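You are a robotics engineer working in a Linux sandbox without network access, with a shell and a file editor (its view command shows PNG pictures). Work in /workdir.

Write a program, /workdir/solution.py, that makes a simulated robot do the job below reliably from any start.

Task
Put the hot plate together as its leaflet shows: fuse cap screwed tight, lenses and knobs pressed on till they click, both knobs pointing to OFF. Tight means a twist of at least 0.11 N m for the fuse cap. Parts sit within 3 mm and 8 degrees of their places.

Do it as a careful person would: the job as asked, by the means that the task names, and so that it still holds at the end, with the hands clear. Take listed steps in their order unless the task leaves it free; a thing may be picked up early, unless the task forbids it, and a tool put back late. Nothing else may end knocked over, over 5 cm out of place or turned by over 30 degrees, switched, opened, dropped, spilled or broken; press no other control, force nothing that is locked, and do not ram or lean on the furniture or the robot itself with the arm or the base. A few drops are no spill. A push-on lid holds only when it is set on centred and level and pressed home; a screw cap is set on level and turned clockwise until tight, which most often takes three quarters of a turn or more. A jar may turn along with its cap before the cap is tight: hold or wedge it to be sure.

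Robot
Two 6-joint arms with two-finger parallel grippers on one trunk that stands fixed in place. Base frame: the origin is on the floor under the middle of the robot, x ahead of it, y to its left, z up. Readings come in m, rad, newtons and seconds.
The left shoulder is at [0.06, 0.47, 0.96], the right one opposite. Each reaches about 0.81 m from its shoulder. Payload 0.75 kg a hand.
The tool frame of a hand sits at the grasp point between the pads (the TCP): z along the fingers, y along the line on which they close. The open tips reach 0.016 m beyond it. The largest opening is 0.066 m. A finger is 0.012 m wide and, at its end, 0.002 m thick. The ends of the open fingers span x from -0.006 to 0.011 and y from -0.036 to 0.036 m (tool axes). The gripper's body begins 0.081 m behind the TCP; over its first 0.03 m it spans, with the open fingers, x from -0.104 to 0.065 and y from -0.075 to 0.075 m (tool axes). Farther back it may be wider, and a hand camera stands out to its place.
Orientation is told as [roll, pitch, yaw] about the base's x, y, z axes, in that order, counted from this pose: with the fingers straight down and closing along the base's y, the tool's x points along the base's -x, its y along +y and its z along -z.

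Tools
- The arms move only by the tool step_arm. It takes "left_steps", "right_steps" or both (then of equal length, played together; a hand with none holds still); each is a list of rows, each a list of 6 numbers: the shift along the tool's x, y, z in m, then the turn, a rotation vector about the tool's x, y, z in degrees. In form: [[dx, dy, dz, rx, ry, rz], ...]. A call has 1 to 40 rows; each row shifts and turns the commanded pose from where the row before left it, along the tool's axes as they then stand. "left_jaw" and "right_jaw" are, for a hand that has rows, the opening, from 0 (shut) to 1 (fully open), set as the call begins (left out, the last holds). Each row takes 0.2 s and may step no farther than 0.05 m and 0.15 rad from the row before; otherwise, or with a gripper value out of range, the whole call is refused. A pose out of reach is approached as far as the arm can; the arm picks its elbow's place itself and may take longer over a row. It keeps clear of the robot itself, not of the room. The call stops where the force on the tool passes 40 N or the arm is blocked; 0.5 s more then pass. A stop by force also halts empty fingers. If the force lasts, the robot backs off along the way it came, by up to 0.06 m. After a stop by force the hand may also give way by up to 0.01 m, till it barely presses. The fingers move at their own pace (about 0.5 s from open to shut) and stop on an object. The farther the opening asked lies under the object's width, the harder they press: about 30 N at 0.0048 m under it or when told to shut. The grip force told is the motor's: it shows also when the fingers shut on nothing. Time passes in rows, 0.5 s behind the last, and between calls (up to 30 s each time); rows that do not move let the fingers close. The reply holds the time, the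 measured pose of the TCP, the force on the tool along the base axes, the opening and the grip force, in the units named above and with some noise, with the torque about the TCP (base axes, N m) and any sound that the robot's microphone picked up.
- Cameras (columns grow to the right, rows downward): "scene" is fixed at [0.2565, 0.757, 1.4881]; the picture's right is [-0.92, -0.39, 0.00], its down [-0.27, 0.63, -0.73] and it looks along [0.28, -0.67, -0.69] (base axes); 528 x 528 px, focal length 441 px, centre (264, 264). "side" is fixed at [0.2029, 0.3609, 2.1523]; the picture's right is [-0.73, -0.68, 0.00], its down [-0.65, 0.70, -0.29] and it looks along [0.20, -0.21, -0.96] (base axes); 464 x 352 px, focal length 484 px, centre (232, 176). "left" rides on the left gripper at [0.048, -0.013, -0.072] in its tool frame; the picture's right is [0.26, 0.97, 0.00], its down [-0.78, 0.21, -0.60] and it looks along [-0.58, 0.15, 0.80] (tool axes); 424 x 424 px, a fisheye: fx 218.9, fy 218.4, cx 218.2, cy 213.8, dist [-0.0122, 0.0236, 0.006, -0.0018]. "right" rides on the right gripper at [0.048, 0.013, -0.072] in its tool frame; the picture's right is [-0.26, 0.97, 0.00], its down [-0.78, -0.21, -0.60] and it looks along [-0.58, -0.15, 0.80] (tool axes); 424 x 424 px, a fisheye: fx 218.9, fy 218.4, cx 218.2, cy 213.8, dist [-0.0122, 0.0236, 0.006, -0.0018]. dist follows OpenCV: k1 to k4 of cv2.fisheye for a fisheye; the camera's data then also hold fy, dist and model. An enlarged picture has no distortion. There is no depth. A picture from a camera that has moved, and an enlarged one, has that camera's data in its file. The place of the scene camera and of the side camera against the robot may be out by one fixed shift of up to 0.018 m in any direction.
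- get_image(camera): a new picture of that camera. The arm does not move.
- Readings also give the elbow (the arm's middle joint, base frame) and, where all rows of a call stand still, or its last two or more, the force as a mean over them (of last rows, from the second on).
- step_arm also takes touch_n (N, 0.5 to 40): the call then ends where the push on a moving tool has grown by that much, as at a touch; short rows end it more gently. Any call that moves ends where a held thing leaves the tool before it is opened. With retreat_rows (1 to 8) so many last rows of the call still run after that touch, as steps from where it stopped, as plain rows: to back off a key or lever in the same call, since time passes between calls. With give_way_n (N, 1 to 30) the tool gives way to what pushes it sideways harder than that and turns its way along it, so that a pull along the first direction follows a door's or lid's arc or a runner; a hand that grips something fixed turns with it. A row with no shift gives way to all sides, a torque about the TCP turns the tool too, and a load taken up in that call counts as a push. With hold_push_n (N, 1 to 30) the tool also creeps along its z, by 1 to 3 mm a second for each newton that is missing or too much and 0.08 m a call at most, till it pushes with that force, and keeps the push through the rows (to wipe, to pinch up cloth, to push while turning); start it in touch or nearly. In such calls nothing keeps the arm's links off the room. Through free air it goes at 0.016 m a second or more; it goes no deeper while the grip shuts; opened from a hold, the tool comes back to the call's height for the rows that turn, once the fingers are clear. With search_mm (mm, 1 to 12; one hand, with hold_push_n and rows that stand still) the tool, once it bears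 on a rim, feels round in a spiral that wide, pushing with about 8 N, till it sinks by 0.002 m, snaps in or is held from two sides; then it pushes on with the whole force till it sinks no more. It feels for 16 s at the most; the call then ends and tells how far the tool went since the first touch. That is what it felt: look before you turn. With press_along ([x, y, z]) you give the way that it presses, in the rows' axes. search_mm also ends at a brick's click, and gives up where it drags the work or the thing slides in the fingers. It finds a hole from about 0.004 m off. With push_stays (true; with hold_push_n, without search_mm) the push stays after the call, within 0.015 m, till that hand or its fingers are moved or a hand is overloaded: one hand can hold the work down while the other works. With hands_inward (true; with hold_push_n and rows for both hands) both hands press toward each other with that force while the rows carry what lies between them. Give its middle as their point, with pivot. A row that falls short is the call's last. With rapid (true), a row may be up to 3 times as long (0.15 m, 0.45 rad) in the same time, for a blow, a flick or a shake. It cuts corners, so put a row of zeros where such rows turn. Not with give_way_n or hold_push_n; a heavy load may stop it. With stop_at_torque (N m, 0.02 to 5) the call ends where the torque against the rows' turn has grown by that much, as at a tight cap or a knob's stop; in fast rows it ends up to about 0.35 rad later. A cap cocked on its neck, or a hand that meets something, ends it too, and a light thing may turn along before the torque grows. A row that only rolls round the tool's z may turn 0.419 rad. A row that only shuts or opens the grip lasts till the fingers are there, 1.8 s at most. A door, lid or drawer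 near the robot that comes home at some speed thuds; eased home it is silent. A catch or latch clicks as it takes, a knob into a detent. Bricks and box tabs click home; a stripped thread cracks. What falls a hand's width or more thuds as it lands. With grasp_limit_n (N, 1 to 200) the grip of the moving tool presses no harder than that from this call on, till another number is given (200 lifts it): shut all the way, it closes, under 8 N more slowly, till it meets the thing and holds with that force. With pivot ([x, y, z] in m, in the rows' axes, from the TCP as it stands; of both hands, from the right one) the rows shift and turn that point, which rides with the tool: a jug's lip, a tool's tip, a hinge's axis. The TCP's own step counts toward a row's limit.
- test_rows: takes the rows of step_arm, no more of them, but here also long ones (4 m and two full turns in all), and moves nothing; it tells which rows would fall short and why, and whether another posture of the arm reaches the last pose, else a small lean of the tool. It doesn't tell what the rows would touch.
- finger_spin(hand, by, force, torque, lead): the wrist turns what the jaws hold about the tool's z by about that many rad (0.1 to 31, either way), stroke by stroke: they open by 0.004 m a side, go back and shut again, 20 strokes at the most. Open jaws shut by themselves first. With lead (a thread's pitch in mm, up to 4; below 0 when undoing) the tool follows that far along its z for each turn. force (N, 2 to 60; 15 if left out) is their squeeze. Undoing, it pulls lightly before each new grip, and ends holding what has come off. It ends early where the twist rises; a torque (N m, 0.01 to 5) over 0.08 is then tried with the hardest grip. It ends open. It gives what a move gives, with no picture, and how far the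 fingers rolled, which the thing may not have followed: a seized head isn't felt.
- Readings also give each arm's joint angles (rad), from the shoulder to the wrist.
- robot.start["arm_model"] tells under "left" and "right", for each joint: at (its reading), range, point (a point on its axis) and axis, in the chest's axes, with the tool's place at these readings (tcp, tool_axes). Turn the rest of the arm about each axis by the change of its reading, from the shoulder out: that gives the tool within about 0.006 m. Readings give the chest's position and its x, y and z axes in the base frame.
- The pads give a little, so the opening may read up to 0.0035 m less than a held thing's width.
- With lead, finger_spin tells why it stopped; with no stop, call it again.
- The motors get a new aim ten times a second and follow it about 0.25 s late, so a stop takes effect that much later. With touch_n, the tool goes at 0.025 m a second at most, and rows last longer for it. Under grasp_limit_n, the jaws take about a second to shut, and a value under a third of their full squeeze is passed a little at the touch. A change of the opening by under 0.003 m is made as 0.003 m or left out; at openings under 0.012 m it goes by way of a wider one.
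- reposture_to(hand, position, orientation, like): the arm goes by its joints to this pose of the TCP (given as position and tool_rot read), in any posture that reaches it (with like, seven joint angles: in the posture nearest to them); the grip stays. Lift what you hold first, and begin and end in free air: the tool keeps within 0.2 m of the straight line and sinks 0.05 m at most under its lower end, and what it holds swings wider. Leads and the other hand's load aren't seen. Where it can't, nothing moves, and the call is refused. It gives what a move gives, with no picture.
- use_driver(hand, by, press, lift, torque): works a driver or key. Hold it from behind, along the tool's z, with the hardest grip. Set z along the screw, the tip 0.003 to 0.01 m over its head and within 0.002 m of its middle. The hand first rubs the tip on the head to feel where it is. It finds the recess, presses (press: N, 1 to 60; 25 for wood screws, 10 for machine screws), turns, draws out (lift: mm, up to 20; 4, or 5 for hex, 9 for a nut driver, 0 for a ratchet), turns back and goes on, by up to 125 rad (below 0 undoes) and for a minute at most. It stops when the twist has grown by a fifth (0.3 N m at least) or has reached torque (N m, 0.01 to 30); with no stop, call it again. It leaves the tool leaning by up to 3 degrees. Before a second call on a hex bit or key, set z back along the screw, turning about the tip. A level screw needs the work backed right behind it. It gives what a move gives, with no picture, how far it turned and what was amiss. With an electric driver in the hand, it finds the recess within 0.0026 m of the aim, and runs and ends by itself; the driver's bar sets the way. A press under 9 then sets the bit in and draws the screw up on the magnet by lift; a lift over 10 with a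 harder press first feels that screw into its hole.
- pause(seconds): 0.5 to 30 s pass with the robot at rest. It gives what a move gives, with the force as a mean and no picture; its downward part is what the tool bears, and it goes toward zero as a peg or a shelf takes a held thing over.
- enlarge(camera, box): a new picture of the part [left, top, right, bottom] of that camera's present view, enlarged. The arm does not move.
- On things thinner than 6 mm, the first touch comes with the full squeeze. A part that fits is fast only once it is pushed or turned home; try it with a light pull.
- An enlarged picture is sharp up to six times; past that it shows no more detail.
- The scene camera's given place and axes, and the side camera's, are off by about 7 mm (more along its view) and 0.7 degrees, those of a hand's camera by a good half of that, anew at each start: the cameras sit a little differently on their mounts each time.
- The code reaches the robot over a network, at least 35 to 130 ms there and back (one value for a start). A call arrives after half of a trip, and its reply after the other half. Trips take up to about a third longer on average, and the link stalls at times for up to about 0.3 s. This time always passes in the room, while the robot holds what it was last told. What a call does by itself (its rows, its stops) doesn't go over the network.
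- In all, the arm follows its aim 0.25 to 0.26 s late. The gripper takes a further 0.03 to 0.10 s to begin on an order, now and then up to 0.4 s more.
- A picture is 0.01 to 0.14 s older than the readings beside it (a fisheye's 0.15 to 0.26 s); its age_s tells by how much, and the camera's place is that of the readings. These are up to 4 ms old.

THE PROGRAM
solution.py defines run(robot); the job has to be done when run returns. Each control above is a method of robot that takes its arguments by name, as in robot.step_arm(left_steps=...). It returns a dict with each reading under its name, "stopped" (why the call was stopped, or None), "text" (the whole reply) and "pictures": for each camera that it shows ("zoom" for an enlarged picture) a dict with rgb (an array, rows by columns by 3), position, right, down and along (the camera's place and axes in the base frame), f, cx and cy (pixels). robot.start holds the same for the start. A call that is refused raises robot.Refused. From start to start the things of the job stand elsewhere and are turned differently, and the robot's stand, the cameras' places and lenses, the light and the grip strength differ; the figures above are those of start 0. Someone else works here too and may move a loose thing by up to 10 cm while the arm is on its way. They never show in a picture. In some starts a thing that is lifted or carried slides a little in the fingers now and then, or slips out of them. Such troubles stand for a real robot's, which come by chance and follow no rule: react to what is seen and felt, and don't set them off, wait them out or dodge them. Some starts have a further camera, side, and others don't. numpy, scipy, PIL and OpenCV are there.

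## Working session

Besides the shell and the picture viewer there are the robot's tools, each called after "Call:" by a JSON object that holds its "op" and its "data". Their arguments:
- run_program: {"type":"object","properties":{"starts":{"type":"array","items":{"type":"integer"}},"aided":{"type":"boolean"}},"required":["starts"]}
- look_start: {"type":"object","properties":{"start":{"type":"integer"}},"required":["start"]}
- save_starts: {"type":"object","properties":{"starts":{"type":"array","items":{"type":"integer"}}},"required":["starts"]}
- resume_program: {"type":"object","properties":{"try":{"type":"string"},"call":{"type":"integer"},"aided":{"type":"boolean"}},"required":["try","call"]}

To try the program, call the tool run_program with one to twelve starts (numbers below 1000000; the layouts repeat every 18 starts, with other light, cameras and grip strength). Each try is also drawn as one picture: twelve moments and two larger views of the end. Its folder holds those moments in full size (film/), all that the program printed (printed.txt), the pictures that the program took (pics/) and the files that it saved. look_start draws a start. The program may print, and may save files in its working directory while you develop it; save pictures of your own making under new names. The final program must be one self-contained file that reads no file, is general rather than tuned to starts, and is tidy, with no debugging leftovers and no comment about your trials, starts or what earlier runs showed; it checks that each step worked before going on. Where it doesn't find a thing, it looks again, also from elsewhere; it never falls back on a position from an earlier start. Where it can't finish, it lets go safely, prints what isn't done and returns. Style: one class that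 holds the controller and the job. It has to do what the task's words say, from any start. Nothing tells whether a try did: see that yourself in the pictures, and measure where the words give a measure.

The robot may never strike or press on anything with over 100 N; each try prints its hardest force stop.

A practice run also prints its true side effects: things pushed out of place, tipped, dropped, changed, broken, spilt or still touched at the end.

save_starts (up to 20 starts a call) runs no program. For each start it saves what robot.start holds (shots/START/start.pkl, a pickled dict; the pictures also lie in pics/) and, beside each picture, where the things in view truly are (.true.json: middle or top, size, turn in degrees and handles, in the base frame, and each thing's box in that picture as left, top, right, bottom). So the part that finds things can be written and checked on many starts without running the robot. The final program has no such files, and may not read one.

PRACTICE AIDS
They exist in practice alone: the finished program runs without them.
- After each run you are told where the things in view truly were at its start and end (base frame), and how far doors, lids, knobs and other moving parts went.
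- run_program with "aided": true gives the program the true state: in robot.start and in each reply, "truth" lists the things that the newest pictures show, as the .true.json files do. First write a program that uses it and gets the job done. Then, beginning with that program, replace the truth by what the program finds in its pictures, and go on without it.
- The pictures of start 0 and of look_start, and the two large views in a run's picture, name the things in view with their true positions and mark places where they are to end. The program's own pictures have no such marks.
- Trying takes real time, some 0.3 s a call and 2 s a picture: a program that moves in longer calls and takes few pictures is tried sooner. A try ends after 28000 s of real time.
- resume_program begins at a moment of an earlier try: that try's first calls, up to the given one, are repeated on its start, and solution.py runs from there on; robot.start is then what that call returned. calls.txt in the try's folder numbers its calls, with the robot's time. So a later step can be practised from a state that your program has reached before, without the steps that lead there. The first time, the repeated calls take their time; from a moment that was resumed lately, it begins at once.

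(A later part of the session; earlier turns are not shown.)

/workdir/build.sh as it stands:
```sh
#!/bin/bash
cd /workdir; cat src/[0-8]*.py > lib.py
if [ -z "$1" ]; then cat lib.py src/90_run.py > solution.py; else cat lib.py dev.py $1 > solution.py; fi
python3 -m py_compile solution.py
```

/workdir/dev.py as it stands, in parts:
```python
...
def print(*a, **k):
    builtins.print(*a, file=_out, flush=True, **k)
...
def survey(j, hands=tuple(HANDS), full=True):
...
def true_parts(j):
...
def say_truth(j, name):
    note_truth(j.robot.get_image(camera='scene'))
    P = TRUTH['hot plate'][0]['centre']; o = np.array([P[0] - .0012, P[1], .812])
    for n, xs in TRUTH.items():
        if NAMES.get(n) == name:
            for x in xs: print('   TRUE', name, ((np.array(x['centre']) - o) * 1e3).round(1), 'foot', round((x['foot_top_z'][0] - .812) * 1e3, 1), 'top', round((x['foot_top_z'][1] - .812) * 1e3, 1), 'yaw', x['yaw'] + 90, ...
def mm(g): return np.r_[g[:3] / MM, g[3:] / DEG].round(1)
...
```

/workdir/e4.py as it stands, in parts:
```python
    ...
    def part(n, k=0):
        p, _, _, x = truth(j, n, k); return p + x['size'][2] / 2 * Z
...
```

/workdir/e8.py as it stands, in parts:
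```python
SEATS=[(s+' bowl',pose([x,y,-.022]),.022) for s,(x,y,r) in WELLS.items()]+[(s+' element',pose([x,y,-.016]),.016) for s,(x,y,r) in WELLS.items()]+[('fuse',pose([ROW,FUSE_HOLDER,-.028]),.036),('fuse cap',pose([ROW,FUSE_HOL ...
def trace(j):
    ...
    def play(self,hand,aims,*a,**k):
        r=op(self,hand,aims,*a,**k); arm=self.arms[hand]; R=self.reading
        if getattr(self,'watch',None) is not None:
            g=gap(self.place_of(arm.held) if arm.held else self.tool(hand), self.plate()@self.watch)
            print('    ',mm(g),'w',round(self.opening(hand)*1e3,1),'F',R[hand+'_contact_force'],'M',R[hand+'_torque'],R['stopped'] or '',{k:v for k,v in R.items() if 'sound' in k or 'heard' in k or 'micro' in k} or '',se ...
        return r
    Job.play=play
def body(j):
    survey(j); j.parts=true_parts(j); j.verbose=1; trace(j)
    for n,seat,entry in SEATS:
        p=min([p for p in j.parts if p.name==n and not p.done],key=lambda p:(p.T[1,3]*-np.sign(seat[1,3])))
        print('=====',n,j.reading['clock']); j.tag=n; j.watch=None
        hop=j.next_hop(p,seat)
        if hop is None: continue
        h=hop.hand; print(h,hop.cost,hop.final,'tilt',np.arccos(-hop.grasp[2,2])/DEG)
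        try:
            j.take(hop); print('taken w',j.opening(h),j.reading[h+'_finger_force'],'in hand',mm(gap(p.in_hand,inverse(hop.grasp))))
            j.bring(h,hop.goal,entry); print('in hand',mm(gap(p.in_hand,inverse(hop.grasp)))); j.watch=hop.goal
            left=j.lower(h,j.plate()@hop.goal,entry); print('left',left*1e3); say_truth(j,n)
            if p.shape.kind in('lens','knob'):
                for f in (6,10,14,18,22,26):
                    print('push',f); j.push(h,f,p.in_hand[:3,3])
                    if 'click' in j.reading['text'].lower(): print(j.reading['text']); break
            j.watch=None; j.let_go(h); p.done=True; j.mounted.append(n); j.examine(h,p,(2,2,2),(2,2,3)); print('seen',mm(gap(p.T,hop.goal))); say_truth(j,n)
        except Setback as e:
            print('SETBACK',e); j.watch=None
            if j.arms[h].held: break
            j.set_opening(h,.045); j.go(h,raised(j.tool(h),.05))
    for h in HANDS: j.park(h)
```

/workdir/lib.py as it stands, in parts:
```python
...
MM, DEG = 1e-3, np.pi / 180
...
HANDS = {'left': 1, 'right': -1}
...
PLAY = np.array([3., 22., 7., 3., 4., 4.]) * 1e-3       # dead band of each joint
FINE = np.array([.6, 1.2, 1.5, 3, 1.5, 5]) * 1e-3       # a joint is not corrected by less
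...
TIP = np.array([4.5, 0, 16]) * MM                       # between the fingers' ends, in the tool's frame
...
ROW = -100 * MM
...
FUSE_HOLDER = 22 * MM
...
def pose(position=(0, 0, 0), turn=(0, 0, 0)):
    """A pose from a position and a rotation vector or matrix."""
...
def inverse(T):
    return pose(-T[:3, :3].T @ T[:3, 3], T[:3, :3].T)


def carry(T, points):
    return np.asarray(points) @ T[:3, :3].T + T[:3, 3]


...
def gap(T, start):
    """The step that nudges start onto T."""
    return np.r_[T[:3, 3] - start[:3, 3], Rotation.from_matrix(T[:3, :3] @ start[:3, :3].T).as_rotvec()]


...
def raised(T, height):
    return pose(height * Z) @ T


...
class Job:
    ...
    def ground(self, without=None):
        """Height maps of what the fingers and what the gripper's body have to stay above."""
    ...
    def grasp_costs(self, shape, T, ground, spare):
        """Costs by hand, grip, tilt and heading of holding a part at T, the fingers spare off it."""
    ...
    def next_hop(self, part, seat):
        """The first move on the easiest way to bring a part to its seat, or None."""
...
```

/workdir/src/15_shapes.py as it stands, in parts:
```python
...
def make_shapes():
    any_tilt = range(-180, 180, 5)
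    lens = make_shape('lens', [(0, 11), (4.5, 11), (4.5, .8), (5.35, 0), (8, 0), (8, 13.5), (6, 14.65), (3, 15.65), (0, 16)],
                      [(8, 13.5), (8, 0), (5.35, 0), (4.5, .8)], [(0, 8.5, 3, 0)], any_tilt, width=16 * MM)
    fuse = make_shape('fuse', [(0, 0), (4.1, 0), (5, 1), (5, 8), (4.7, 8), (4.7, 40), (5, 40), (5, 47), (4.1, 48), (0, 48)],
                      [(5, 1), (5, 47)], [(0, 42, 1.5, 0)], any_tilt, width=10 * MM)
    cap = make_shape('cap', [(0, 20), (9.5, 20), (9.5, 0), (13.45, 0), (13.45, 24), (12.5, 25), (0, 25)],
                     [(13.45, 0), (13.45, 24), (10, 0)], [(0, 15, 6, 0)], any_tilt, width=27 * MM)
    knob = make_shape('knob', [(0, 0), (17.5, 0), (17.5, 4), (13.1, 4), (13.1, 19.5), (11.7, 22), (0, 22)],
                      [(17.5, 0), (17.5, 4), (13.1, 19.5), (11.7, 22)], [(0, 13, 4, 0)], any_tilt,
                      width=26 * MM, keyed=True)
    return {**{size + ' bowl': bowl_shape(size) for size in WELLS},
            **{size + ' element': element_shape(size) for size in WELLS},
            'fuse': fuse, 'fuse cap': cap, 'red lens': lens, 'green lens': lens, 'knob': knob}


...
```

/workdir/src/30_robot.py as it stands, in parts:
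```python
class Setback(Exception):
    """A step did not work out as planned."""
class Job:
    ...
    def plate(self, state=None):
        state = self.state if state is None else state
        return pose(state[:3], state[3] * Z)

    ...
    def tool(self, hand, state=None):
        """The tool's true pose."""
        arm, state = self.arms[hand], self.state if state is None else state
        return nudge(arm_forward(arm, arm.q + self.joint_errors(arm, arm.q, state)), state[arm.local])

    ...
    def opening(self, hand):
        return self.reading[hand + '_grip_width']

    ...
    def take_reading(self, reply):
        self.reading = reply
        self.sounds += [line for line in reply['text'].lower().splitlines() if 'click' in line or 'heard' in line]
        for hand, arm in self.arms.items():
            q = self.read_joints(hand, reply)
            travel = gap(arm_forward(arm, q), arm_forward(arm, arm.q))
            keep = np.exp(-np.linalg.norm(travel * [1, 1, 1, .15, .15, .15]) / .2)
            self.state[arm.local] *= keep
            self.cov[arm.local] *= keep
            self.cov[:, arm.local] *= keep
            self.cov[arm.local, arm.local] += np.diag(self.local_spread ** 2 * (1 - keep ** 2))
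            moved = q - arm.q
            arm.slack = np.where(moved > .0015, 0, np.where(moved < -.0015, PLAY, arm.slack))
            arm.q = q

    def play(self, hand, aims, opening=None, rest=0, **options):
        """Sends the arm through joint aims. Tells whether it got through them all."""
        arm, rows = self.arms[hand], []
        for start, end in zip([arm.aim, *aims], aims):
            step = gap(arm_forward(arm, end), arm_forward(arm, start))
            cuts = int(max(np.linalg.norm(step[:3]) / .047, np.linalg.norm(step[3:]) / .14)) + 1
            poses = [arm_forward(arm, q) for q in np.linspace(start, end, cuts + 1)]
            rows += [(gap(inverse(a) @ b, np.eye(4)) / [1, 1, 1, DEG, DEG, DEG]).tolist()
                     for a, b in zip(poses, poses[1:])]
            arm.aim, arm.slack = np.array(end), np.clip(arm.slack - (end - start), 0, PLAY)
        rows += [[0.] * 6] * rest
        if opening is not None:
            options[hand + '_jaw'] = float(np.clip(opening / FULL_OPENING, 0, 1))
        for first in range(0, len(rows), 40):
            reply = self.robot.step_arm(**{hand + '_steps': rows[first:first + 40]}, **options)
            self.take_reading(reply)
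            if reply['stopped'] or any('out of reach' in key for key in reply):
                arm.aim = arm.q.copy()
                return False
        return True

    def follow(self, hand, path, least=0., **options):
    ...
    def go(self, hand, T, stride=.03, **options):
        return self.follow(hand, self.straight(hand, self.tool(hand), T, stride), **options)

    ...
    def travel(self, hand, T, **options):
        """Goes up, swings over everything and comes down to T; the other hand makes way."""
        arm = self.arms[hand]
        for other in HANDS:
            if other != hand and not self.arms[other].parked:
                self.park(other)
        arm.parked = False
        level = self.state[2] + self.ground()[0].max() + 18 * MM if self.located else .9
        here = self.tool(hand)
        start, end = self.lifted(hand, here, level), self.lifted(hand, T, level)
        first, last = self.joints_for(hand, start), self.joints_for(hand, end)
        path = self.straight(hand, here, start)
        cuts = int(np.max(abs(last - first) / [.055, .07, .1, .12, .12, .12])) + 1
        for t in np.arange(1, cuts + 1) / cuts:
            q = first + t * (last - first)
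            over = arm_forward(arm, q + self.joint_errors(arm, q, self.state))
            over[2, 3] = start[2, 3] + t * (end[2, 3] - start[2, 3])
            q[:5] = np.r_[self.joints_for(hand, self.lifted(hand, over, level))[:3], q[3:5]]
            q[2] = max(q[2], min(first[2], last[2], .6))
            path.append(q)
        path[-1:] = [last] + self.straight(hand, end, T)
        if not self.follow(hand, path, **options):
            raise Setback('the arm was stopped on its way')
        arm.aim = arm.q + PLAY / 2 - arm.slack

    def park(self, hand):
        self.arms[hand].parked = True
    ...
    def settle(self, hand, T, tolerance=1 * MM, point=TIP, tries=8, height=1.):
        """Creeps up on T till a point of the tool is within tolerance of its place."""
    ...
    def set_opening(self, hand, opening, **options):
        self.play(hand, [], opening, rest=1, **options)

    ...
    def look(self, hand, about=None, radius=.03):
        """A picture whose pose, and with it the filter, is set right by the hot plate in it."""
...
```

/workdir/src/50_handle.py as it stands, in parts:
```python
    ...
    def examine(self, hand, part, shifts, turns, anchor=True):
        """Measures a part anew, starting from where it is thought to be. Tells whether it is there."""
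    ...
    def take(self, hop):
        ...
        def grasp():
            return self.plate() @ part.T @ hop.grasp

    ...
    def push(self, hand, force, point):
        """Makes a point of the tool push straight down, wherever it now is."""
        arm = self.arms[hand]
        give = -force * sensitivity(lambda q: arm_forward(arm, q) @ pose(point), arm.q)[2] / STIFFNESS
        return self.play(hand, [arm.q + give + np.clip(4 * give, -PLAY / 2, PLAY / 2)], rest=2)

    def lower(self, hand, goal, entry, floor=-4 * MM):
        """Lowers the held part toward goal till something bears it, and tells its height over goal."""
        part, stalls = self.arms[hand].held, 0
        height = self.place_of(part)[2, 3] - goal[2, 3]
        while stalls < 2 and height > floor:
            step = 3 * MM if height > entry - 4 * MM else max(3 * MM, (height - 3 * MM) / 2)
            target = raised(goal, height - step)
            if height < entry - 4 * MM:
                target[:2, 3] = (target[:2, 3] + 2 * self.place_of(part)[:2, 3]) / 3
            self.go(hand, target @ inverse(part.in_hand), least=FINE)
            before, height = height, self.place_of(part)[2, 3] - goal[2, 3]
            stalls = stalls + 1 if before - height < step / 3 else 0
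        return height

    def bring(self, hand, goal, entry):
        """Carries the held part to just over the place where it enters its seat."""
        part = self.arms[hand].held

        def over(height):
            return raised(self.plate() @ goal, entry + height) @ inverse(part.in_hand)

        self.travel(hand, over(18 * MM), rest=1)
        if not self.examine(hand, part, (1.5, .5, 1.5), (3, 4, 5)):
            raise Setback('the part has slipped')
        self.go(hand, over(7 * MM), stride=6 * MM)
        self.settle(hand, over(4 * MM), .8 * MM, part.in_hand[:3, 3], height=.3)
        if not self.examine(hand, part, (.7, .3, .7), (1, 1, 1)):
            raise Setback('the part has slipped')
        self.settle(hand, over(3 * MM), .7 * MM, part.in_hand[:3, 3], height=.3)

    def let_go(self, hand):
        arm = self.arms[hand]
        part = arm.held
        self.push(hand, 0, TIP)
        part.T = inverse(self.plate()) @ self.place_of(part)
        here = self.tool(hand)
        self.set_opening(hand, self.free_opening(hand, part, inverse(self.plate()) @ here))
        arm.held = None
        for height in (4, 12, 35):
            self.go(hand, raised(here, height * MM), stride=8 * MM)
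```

```bash
cd /workdir && python3 - <<'E'
s=open('src/15_shapes.py').read()
s=s.replace('''[(0, 0), (17.5, 0), (17.5, 4), (13.1, 4), (13.1, 19.5), (11.7, 22), (0, 22)],
                      [(17.5, 0), (17.5, 4), (13.1, 19.5), (11.7, 22)]''','''[(0, 0), (19, 0), (19, 4), (14.1, 4), (14.1, 19.5), (12.6, 22), (0, 22)],
                      [(19, 0), (19, 4), (14.1, 4.1), (14.1, 19.5), (12.6, 22)]''').replace("width=26 * MM, keyed=True","width=27.5 * MM, keyed=True")
s=s.replace("any_tilt, width=27 * MM)","any_tilt, width=26.5 * MM)").replace("any_tilt, width=10 * MM)","any_tilt, width=9.5 * MM)")
open('src/15_shapes.py','w').write(s)
s=open('src/30_robot.py').read()
s=s.replace('''            moved = q - arm.q
            arm.slack = np.where(moved > .0015, 0, np.where(moved < -.0015, PLAY, arm.slack))
''','')
s=s.replace('''        self.sounds += [line for line in reply['text'].lower().splitlines() if 'click' in line or 'heard' in line]
''','''        self.sounds += str(reply.get('heard', '')).replace(',', ' ').split()
''')
s=s.replace('''        arm, rows = self.arms[hand], []
''','''        arm, rows, before = self.arms[hand], [], self.arms[hand].q
''')
s=s.replace('''                arm.aim = arm.q.copy()
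                return False
        return True
''','''                arm.aim, arm.slack = arm.q.copy(), PLAY / 2
                return False
        if len(aims) == 1:
            arm.slack = np.where(arm.q - before > .002, 0, np.where(arm.q - before < -.002, PLAY, arm.slack))
        return True
''')
s=s.replace('''        arm.aim = arm.q + PLAY / 2 - arm.slack

''','''        self.tare(hand)

    def tare(self, hand):
        """Notes that the hand hangs free, so that pushes can be reckoned from here."""
        arm = self.arms[hand]
        arm.aim = arm.q + PLAY / 2 - arm.slack

''')
open('src/30_robot.py','w').write(s)
s=open('src/50_handle.py').read()
a=s.index("    def lower("); b=s.index("    def bring(")
s=s[:a]+'''    def lower(self, hand, goal, grip, entry):
        """Lowers what is at grip in the tool's frame toward goal till something bears it.

        It is steered till it is in past the height entry. Tells its height over goal.
        """
        def here():
            return self.tool(hand) @ grip

        height, owed = here()[2, 3] - goal[2, 3], 0.
        while owed < 7 * MM and height > -5 * MM:
            inside = height < entry - 5 * MM
            step = max(3 * MM, inside * (height - 3 * MM) / 3)
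            target = raised(goal, height - step)
            target[:2, 3] += (.7 if inside else .3) * (here() - goal)[:2, 3]
            self.go(hand, target @ inverse(grip), least=FINE)
            sunk = height - (here()[2, 3] - goal[2, 3])
            height, owed = height - sunk, 0. if sunk > .6 * step else owed + step - sunk
        return height

'''+s[b:]
s=s.replace('''        self.settle(hand, over(3 * MM), .7 * MM, part.in_hand[:3, 3], height=.3)
''','''        self.settle(hand, over(3 * MM), .8 * MM, part.in_hand[:3, 3], height=.3)
        self.tare(hand)
''').replace("self.settle(hand, over(4 * MM), .8 * MM,","self.settle(hand, over(6 * MM), 1.5 * MM,").replace("self.go(hand, over(7 * MM), stride=6 * MM)","self.go(hand, over(8 * MM), stride=6 * MM)")
s=s.replace("self.push(hand, 0, TIP)","self.push(hand, .7, TIP)")
s+='''
    def press_home(self, hand, part, seat):
        """Presses on a part's top with shut fingers. Tells whether it snapped in."""
        turn = self.tool(hand)[:3, :3]
        grip = pose(TIP + 4 * MM * X * np.clip(-turn[2, 0] / .15, -1, 1))
        top = pose(carry(self.plate() @ seat, part.shape.height * Z), turn)
        self.go(hand, raised(top, 8 * MM) @ inverse(grip), stride=6 * MM, opening=0)
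        self.settle(hand, raised(top, 6 * MM) @ inverse(grip), 1 * MM, height=.3)
        self.tare(hand)
        self.sounds = []
        height = self.lower(hand, top, grip, 0.)
        for force in np.arange(6, 33, 3):
            if 'snap' in self.sounds or self.reading[hand + '_contact_force'][2] > 34:
                break
            self.push(hand, force, grip[:3, 3])
        self.push(hand, .7, grip[:3, 3])
        self.go(hand, raised(self.tool(hand), 25 * MM), stride=8 * MM)
        return 'snap' in self.sounds

    def best_stroke(self, part):
        """The hand, and its poses in the plate's frame, for turning a part clockwise where it stands."""
        costs = self.grasp_costs(part.shape, part.T, self.ground(part), 4 * MM)
        worst = np.maximum.accumulate([np.roll(costs, k, -1) for k in range(13)])
        lengths = np.arange(13).reshape(-1, 1, 1, 1, 1)
        worst = np.where(lengths < 3, np.inf, worst + 20 / (lengths + 1))
        length, hand, grip, tilt, first = np.unravel_index(worst.argmin(), worst.shape)
        if np.isinf(worst.min()):
            raise Setback('no hand can turn it')
        return list(HANDS)[hand], part.T @ part.shape.grasps[grip, tilt, first - np.arange(length + 1)]
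'''
open('src/50_handle.py','w').write(s)
s=open('e8.py').read()
a=s.index("def body")
open('exp_common.py','w').write(s[:a].replace("pose([ROW,FUSE_HOLDER,.001]),.02)","pose([ROW,FUSE_HOLDER,.004]),.016)").replace(",{k:v for k,v in R.items() if 'sound' in k or 'heard' in k or 'micro' in k} or '',self.sounds or ''); self.sounds=[]",",R.get('heard',''))"))
open('e10.py','w').write('''
def screw(j,p):
    p.T=pose([ROW,FUSE_HOLDER,.004]); h,poses=j.best_stroke(p); print('stroke',h,len(poses),np.arccos(-poses[0][2,2])/DEG); op=p.shape.width+.014; total=0
    j.travel(h,raised(j.plate()@poses[0],.03),opening=op,rest=1); j.look(h); j.go(h,raised(j.plate()@poses[0],.003),stride=.006)
    lim=[10,10,10,10,15,20,200,200]
    for s in range(8):
        j.settle(h,j.plate()@poses[0],.001); j.tare(h); j.set_opening(h,0,grasp_limit_n=lim[s]); print('stroke',s,j.opening(h),j.reading[h+'_finger_force']); tight=0
        for T in poses[1:]:
            j.go(h,raised(j.plate()@T,-.001)); R=j.reading; total+=10; M=np.array(R[h+'_torque']); z=j.tool(h)[:3,2]
            print('   ',total,mm(gap(j.tool(h),j.plate()@T)),'F',R[h+'_contact_force'],'Mz',round(M@z,3),'lag',round((j.arms[h].aim-j.arms[h].q)[5]*1e3,1),R.get('heard',''),R['stopped'] or '')
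            tight+=abs(M@z)>.12
            if tight>2: break
        j.set_opening(h,op); say_truth(j,'fuse cap')
        j.go(h,j.plate()@poses[0],stride=.002)
    j.go(h,raised(j.tool(h),.04),grasp_limit_n=200)
def body(j):
    survey(j); j.parts=true_parts(j); j.verbose=1; trace(j)
    for n,seat,entry in [SEATS[k] for k in (4,5,7,9,10)]:
        p=min([p for p in j.parts if p.name==n and not p.done],key=lambda p:(p.T[1,3]*-np.sign(seat[1,3])))
        print('=====',n,j.reading['clock']); j.tag=n; j.watch=None
        hop=j.next_hop(p,seat)
        if hop is None: continue
        h=hop.hand; print(h,hop.cost,hop.final,'tilt',np.arccos(-hop.grasp[2,2])/DEG)
        try:
            j.take(hop); print('taken w',j.opening(h),j.reading[h+'_finger_force'],'in hand',mm(gap(p.in_hand,inverse(hop.grasp))))
            j.bring(h,hop.goal,entry); print('in hand',mm(gap(p.in_hand,inverse(hop.grasp)))); j.watch=hop.goal
            left=j.lower(h,j.plate()@hop.goal,p.in_hand,entry); print('left',left*1e3); say_truth(j,n)
            j.watch=None; j.let_go(h)
            if p.shape.kind in('lens','knob'):
                say_truth(j,n); j.watch=pose(carry(seat,(p.shape.height+.016)*Z),(inverse(j.plate())@j.tool(h))[:3,:3]); print('pressed',j.press_home(h,p,seat)); j.watch=None
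            if p.shape.kind=='cap': screw(j,p)
            p.done=True; j.mounted.append(n); j.examine(h,p,(2,2,2),(2,2,3)); print('seen',mm(gap(p.T,hop.goal))); say_truth(j,n)
        except Setback as e:
            print('SETBACK',e); j.watch=None
            if j.arms[h].held: break
            j.set_opening(h,.045); j.go(h,raised(j.tool(h),.05))
    for h in HANDS: j.park(h)
''')
E
./build.sh "exp_common.py e10.py" && echo ok
```

```text
ok
```

Call:
{"op": "run_program", "data": {"starts": [9], "aided": true}}

```text
start 9: the program ran to its end; ended at 494 s after 464 calls; force stops 0; side effects: none; picture: runs/017_start9/film.png
truly, at the start (base frame, m): large chrome bowl middle [0.38, 0.37, 0.768], turned -90.0 degrees; large heating element middle [0.558, 0.37, 0.77], turned -90.0 degrees; small chrome bowl middle [0.379, -0.282, 0.768], turned 120.0 degrees; small heating element middle [0.558, -0.26, 0.77], turned -90.0 degrees; cartridge fuse middle [0.327, 0.075, 0.776], turned -90.0 degrees; control knob middle [0.304, 0.155, 0.763], turned -80.0 degrees; control knob middle [0.307, -0.126, 0.763], turned 87.0 degrees; red lamp lens middle [0.3, 0.099, 0.76], turned -77.0 degrees; red lamp lens middle [0.351, 0.15, 0.76], turned 171.0 degrees; green lamp lens middle [0.327, -0.07, 0.76], turned -90.0 degrees; fuse cap middle [0.343, 0.019, 0.764], turned 32.0 degrees; hot plate middle [0.512, 0.055, 0.788], turned -90.0 degrees; hot plate parts board middle [0.475, 0.055, 0.755], turned -90.0 degrees; hot plate leaflet middle [0.777, 0.237, 0.873], turned -88.0 degrees
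truly, at the end (base frame, m): large chrome bowl middle [0.38, 0.37, 0.768], turned -90.0 degrees; large heating element middle [0.558, 0.37, 0.77], turned -90.0 degrees; small chrome bowl middle [0.379, -0.282, 0.768], turned 120.0 degrees; small heating element middle [0.558, -0.26, 0.77], turned -90.0 degrees; control knob middle [0.411, 0.152, 0.823], turned -96.0 degrees; control knob middle [0.411, -0.048, 0.823], turned -91.0 degrees; red lamp lens middle [0.3, 0.099, 0.76], turned -77.0 degrees; red lamp lens middle [0.351, 0.15, 0.76], turned 171.0 degrees; green lamp lens middle [0.411, 0.019, 0.821], turned -82.0 degrees; fuse cap middle [0.411, 0.078, 0.824], turned -100.0 degrees; bamboo tray middle [0.45, -0.52, 0.755], turned -90.0 degrees; folded teal t-shirt middle [0.485, 0.585, 0.771], turned -89.0 degrees; folded teal t-shirt middle [0.495, 0.589, 0.75], turned -91.0 degrees; palm brush middle [0.655, -0.47, 0.771], turned -90.0 degrees; scouring salt tub middle [0.655, -0.4, 0.773], turned -90.0 degrees; pan wax tin middle [0.655, -0.545, 0.758], turned -90.0 degrees
```

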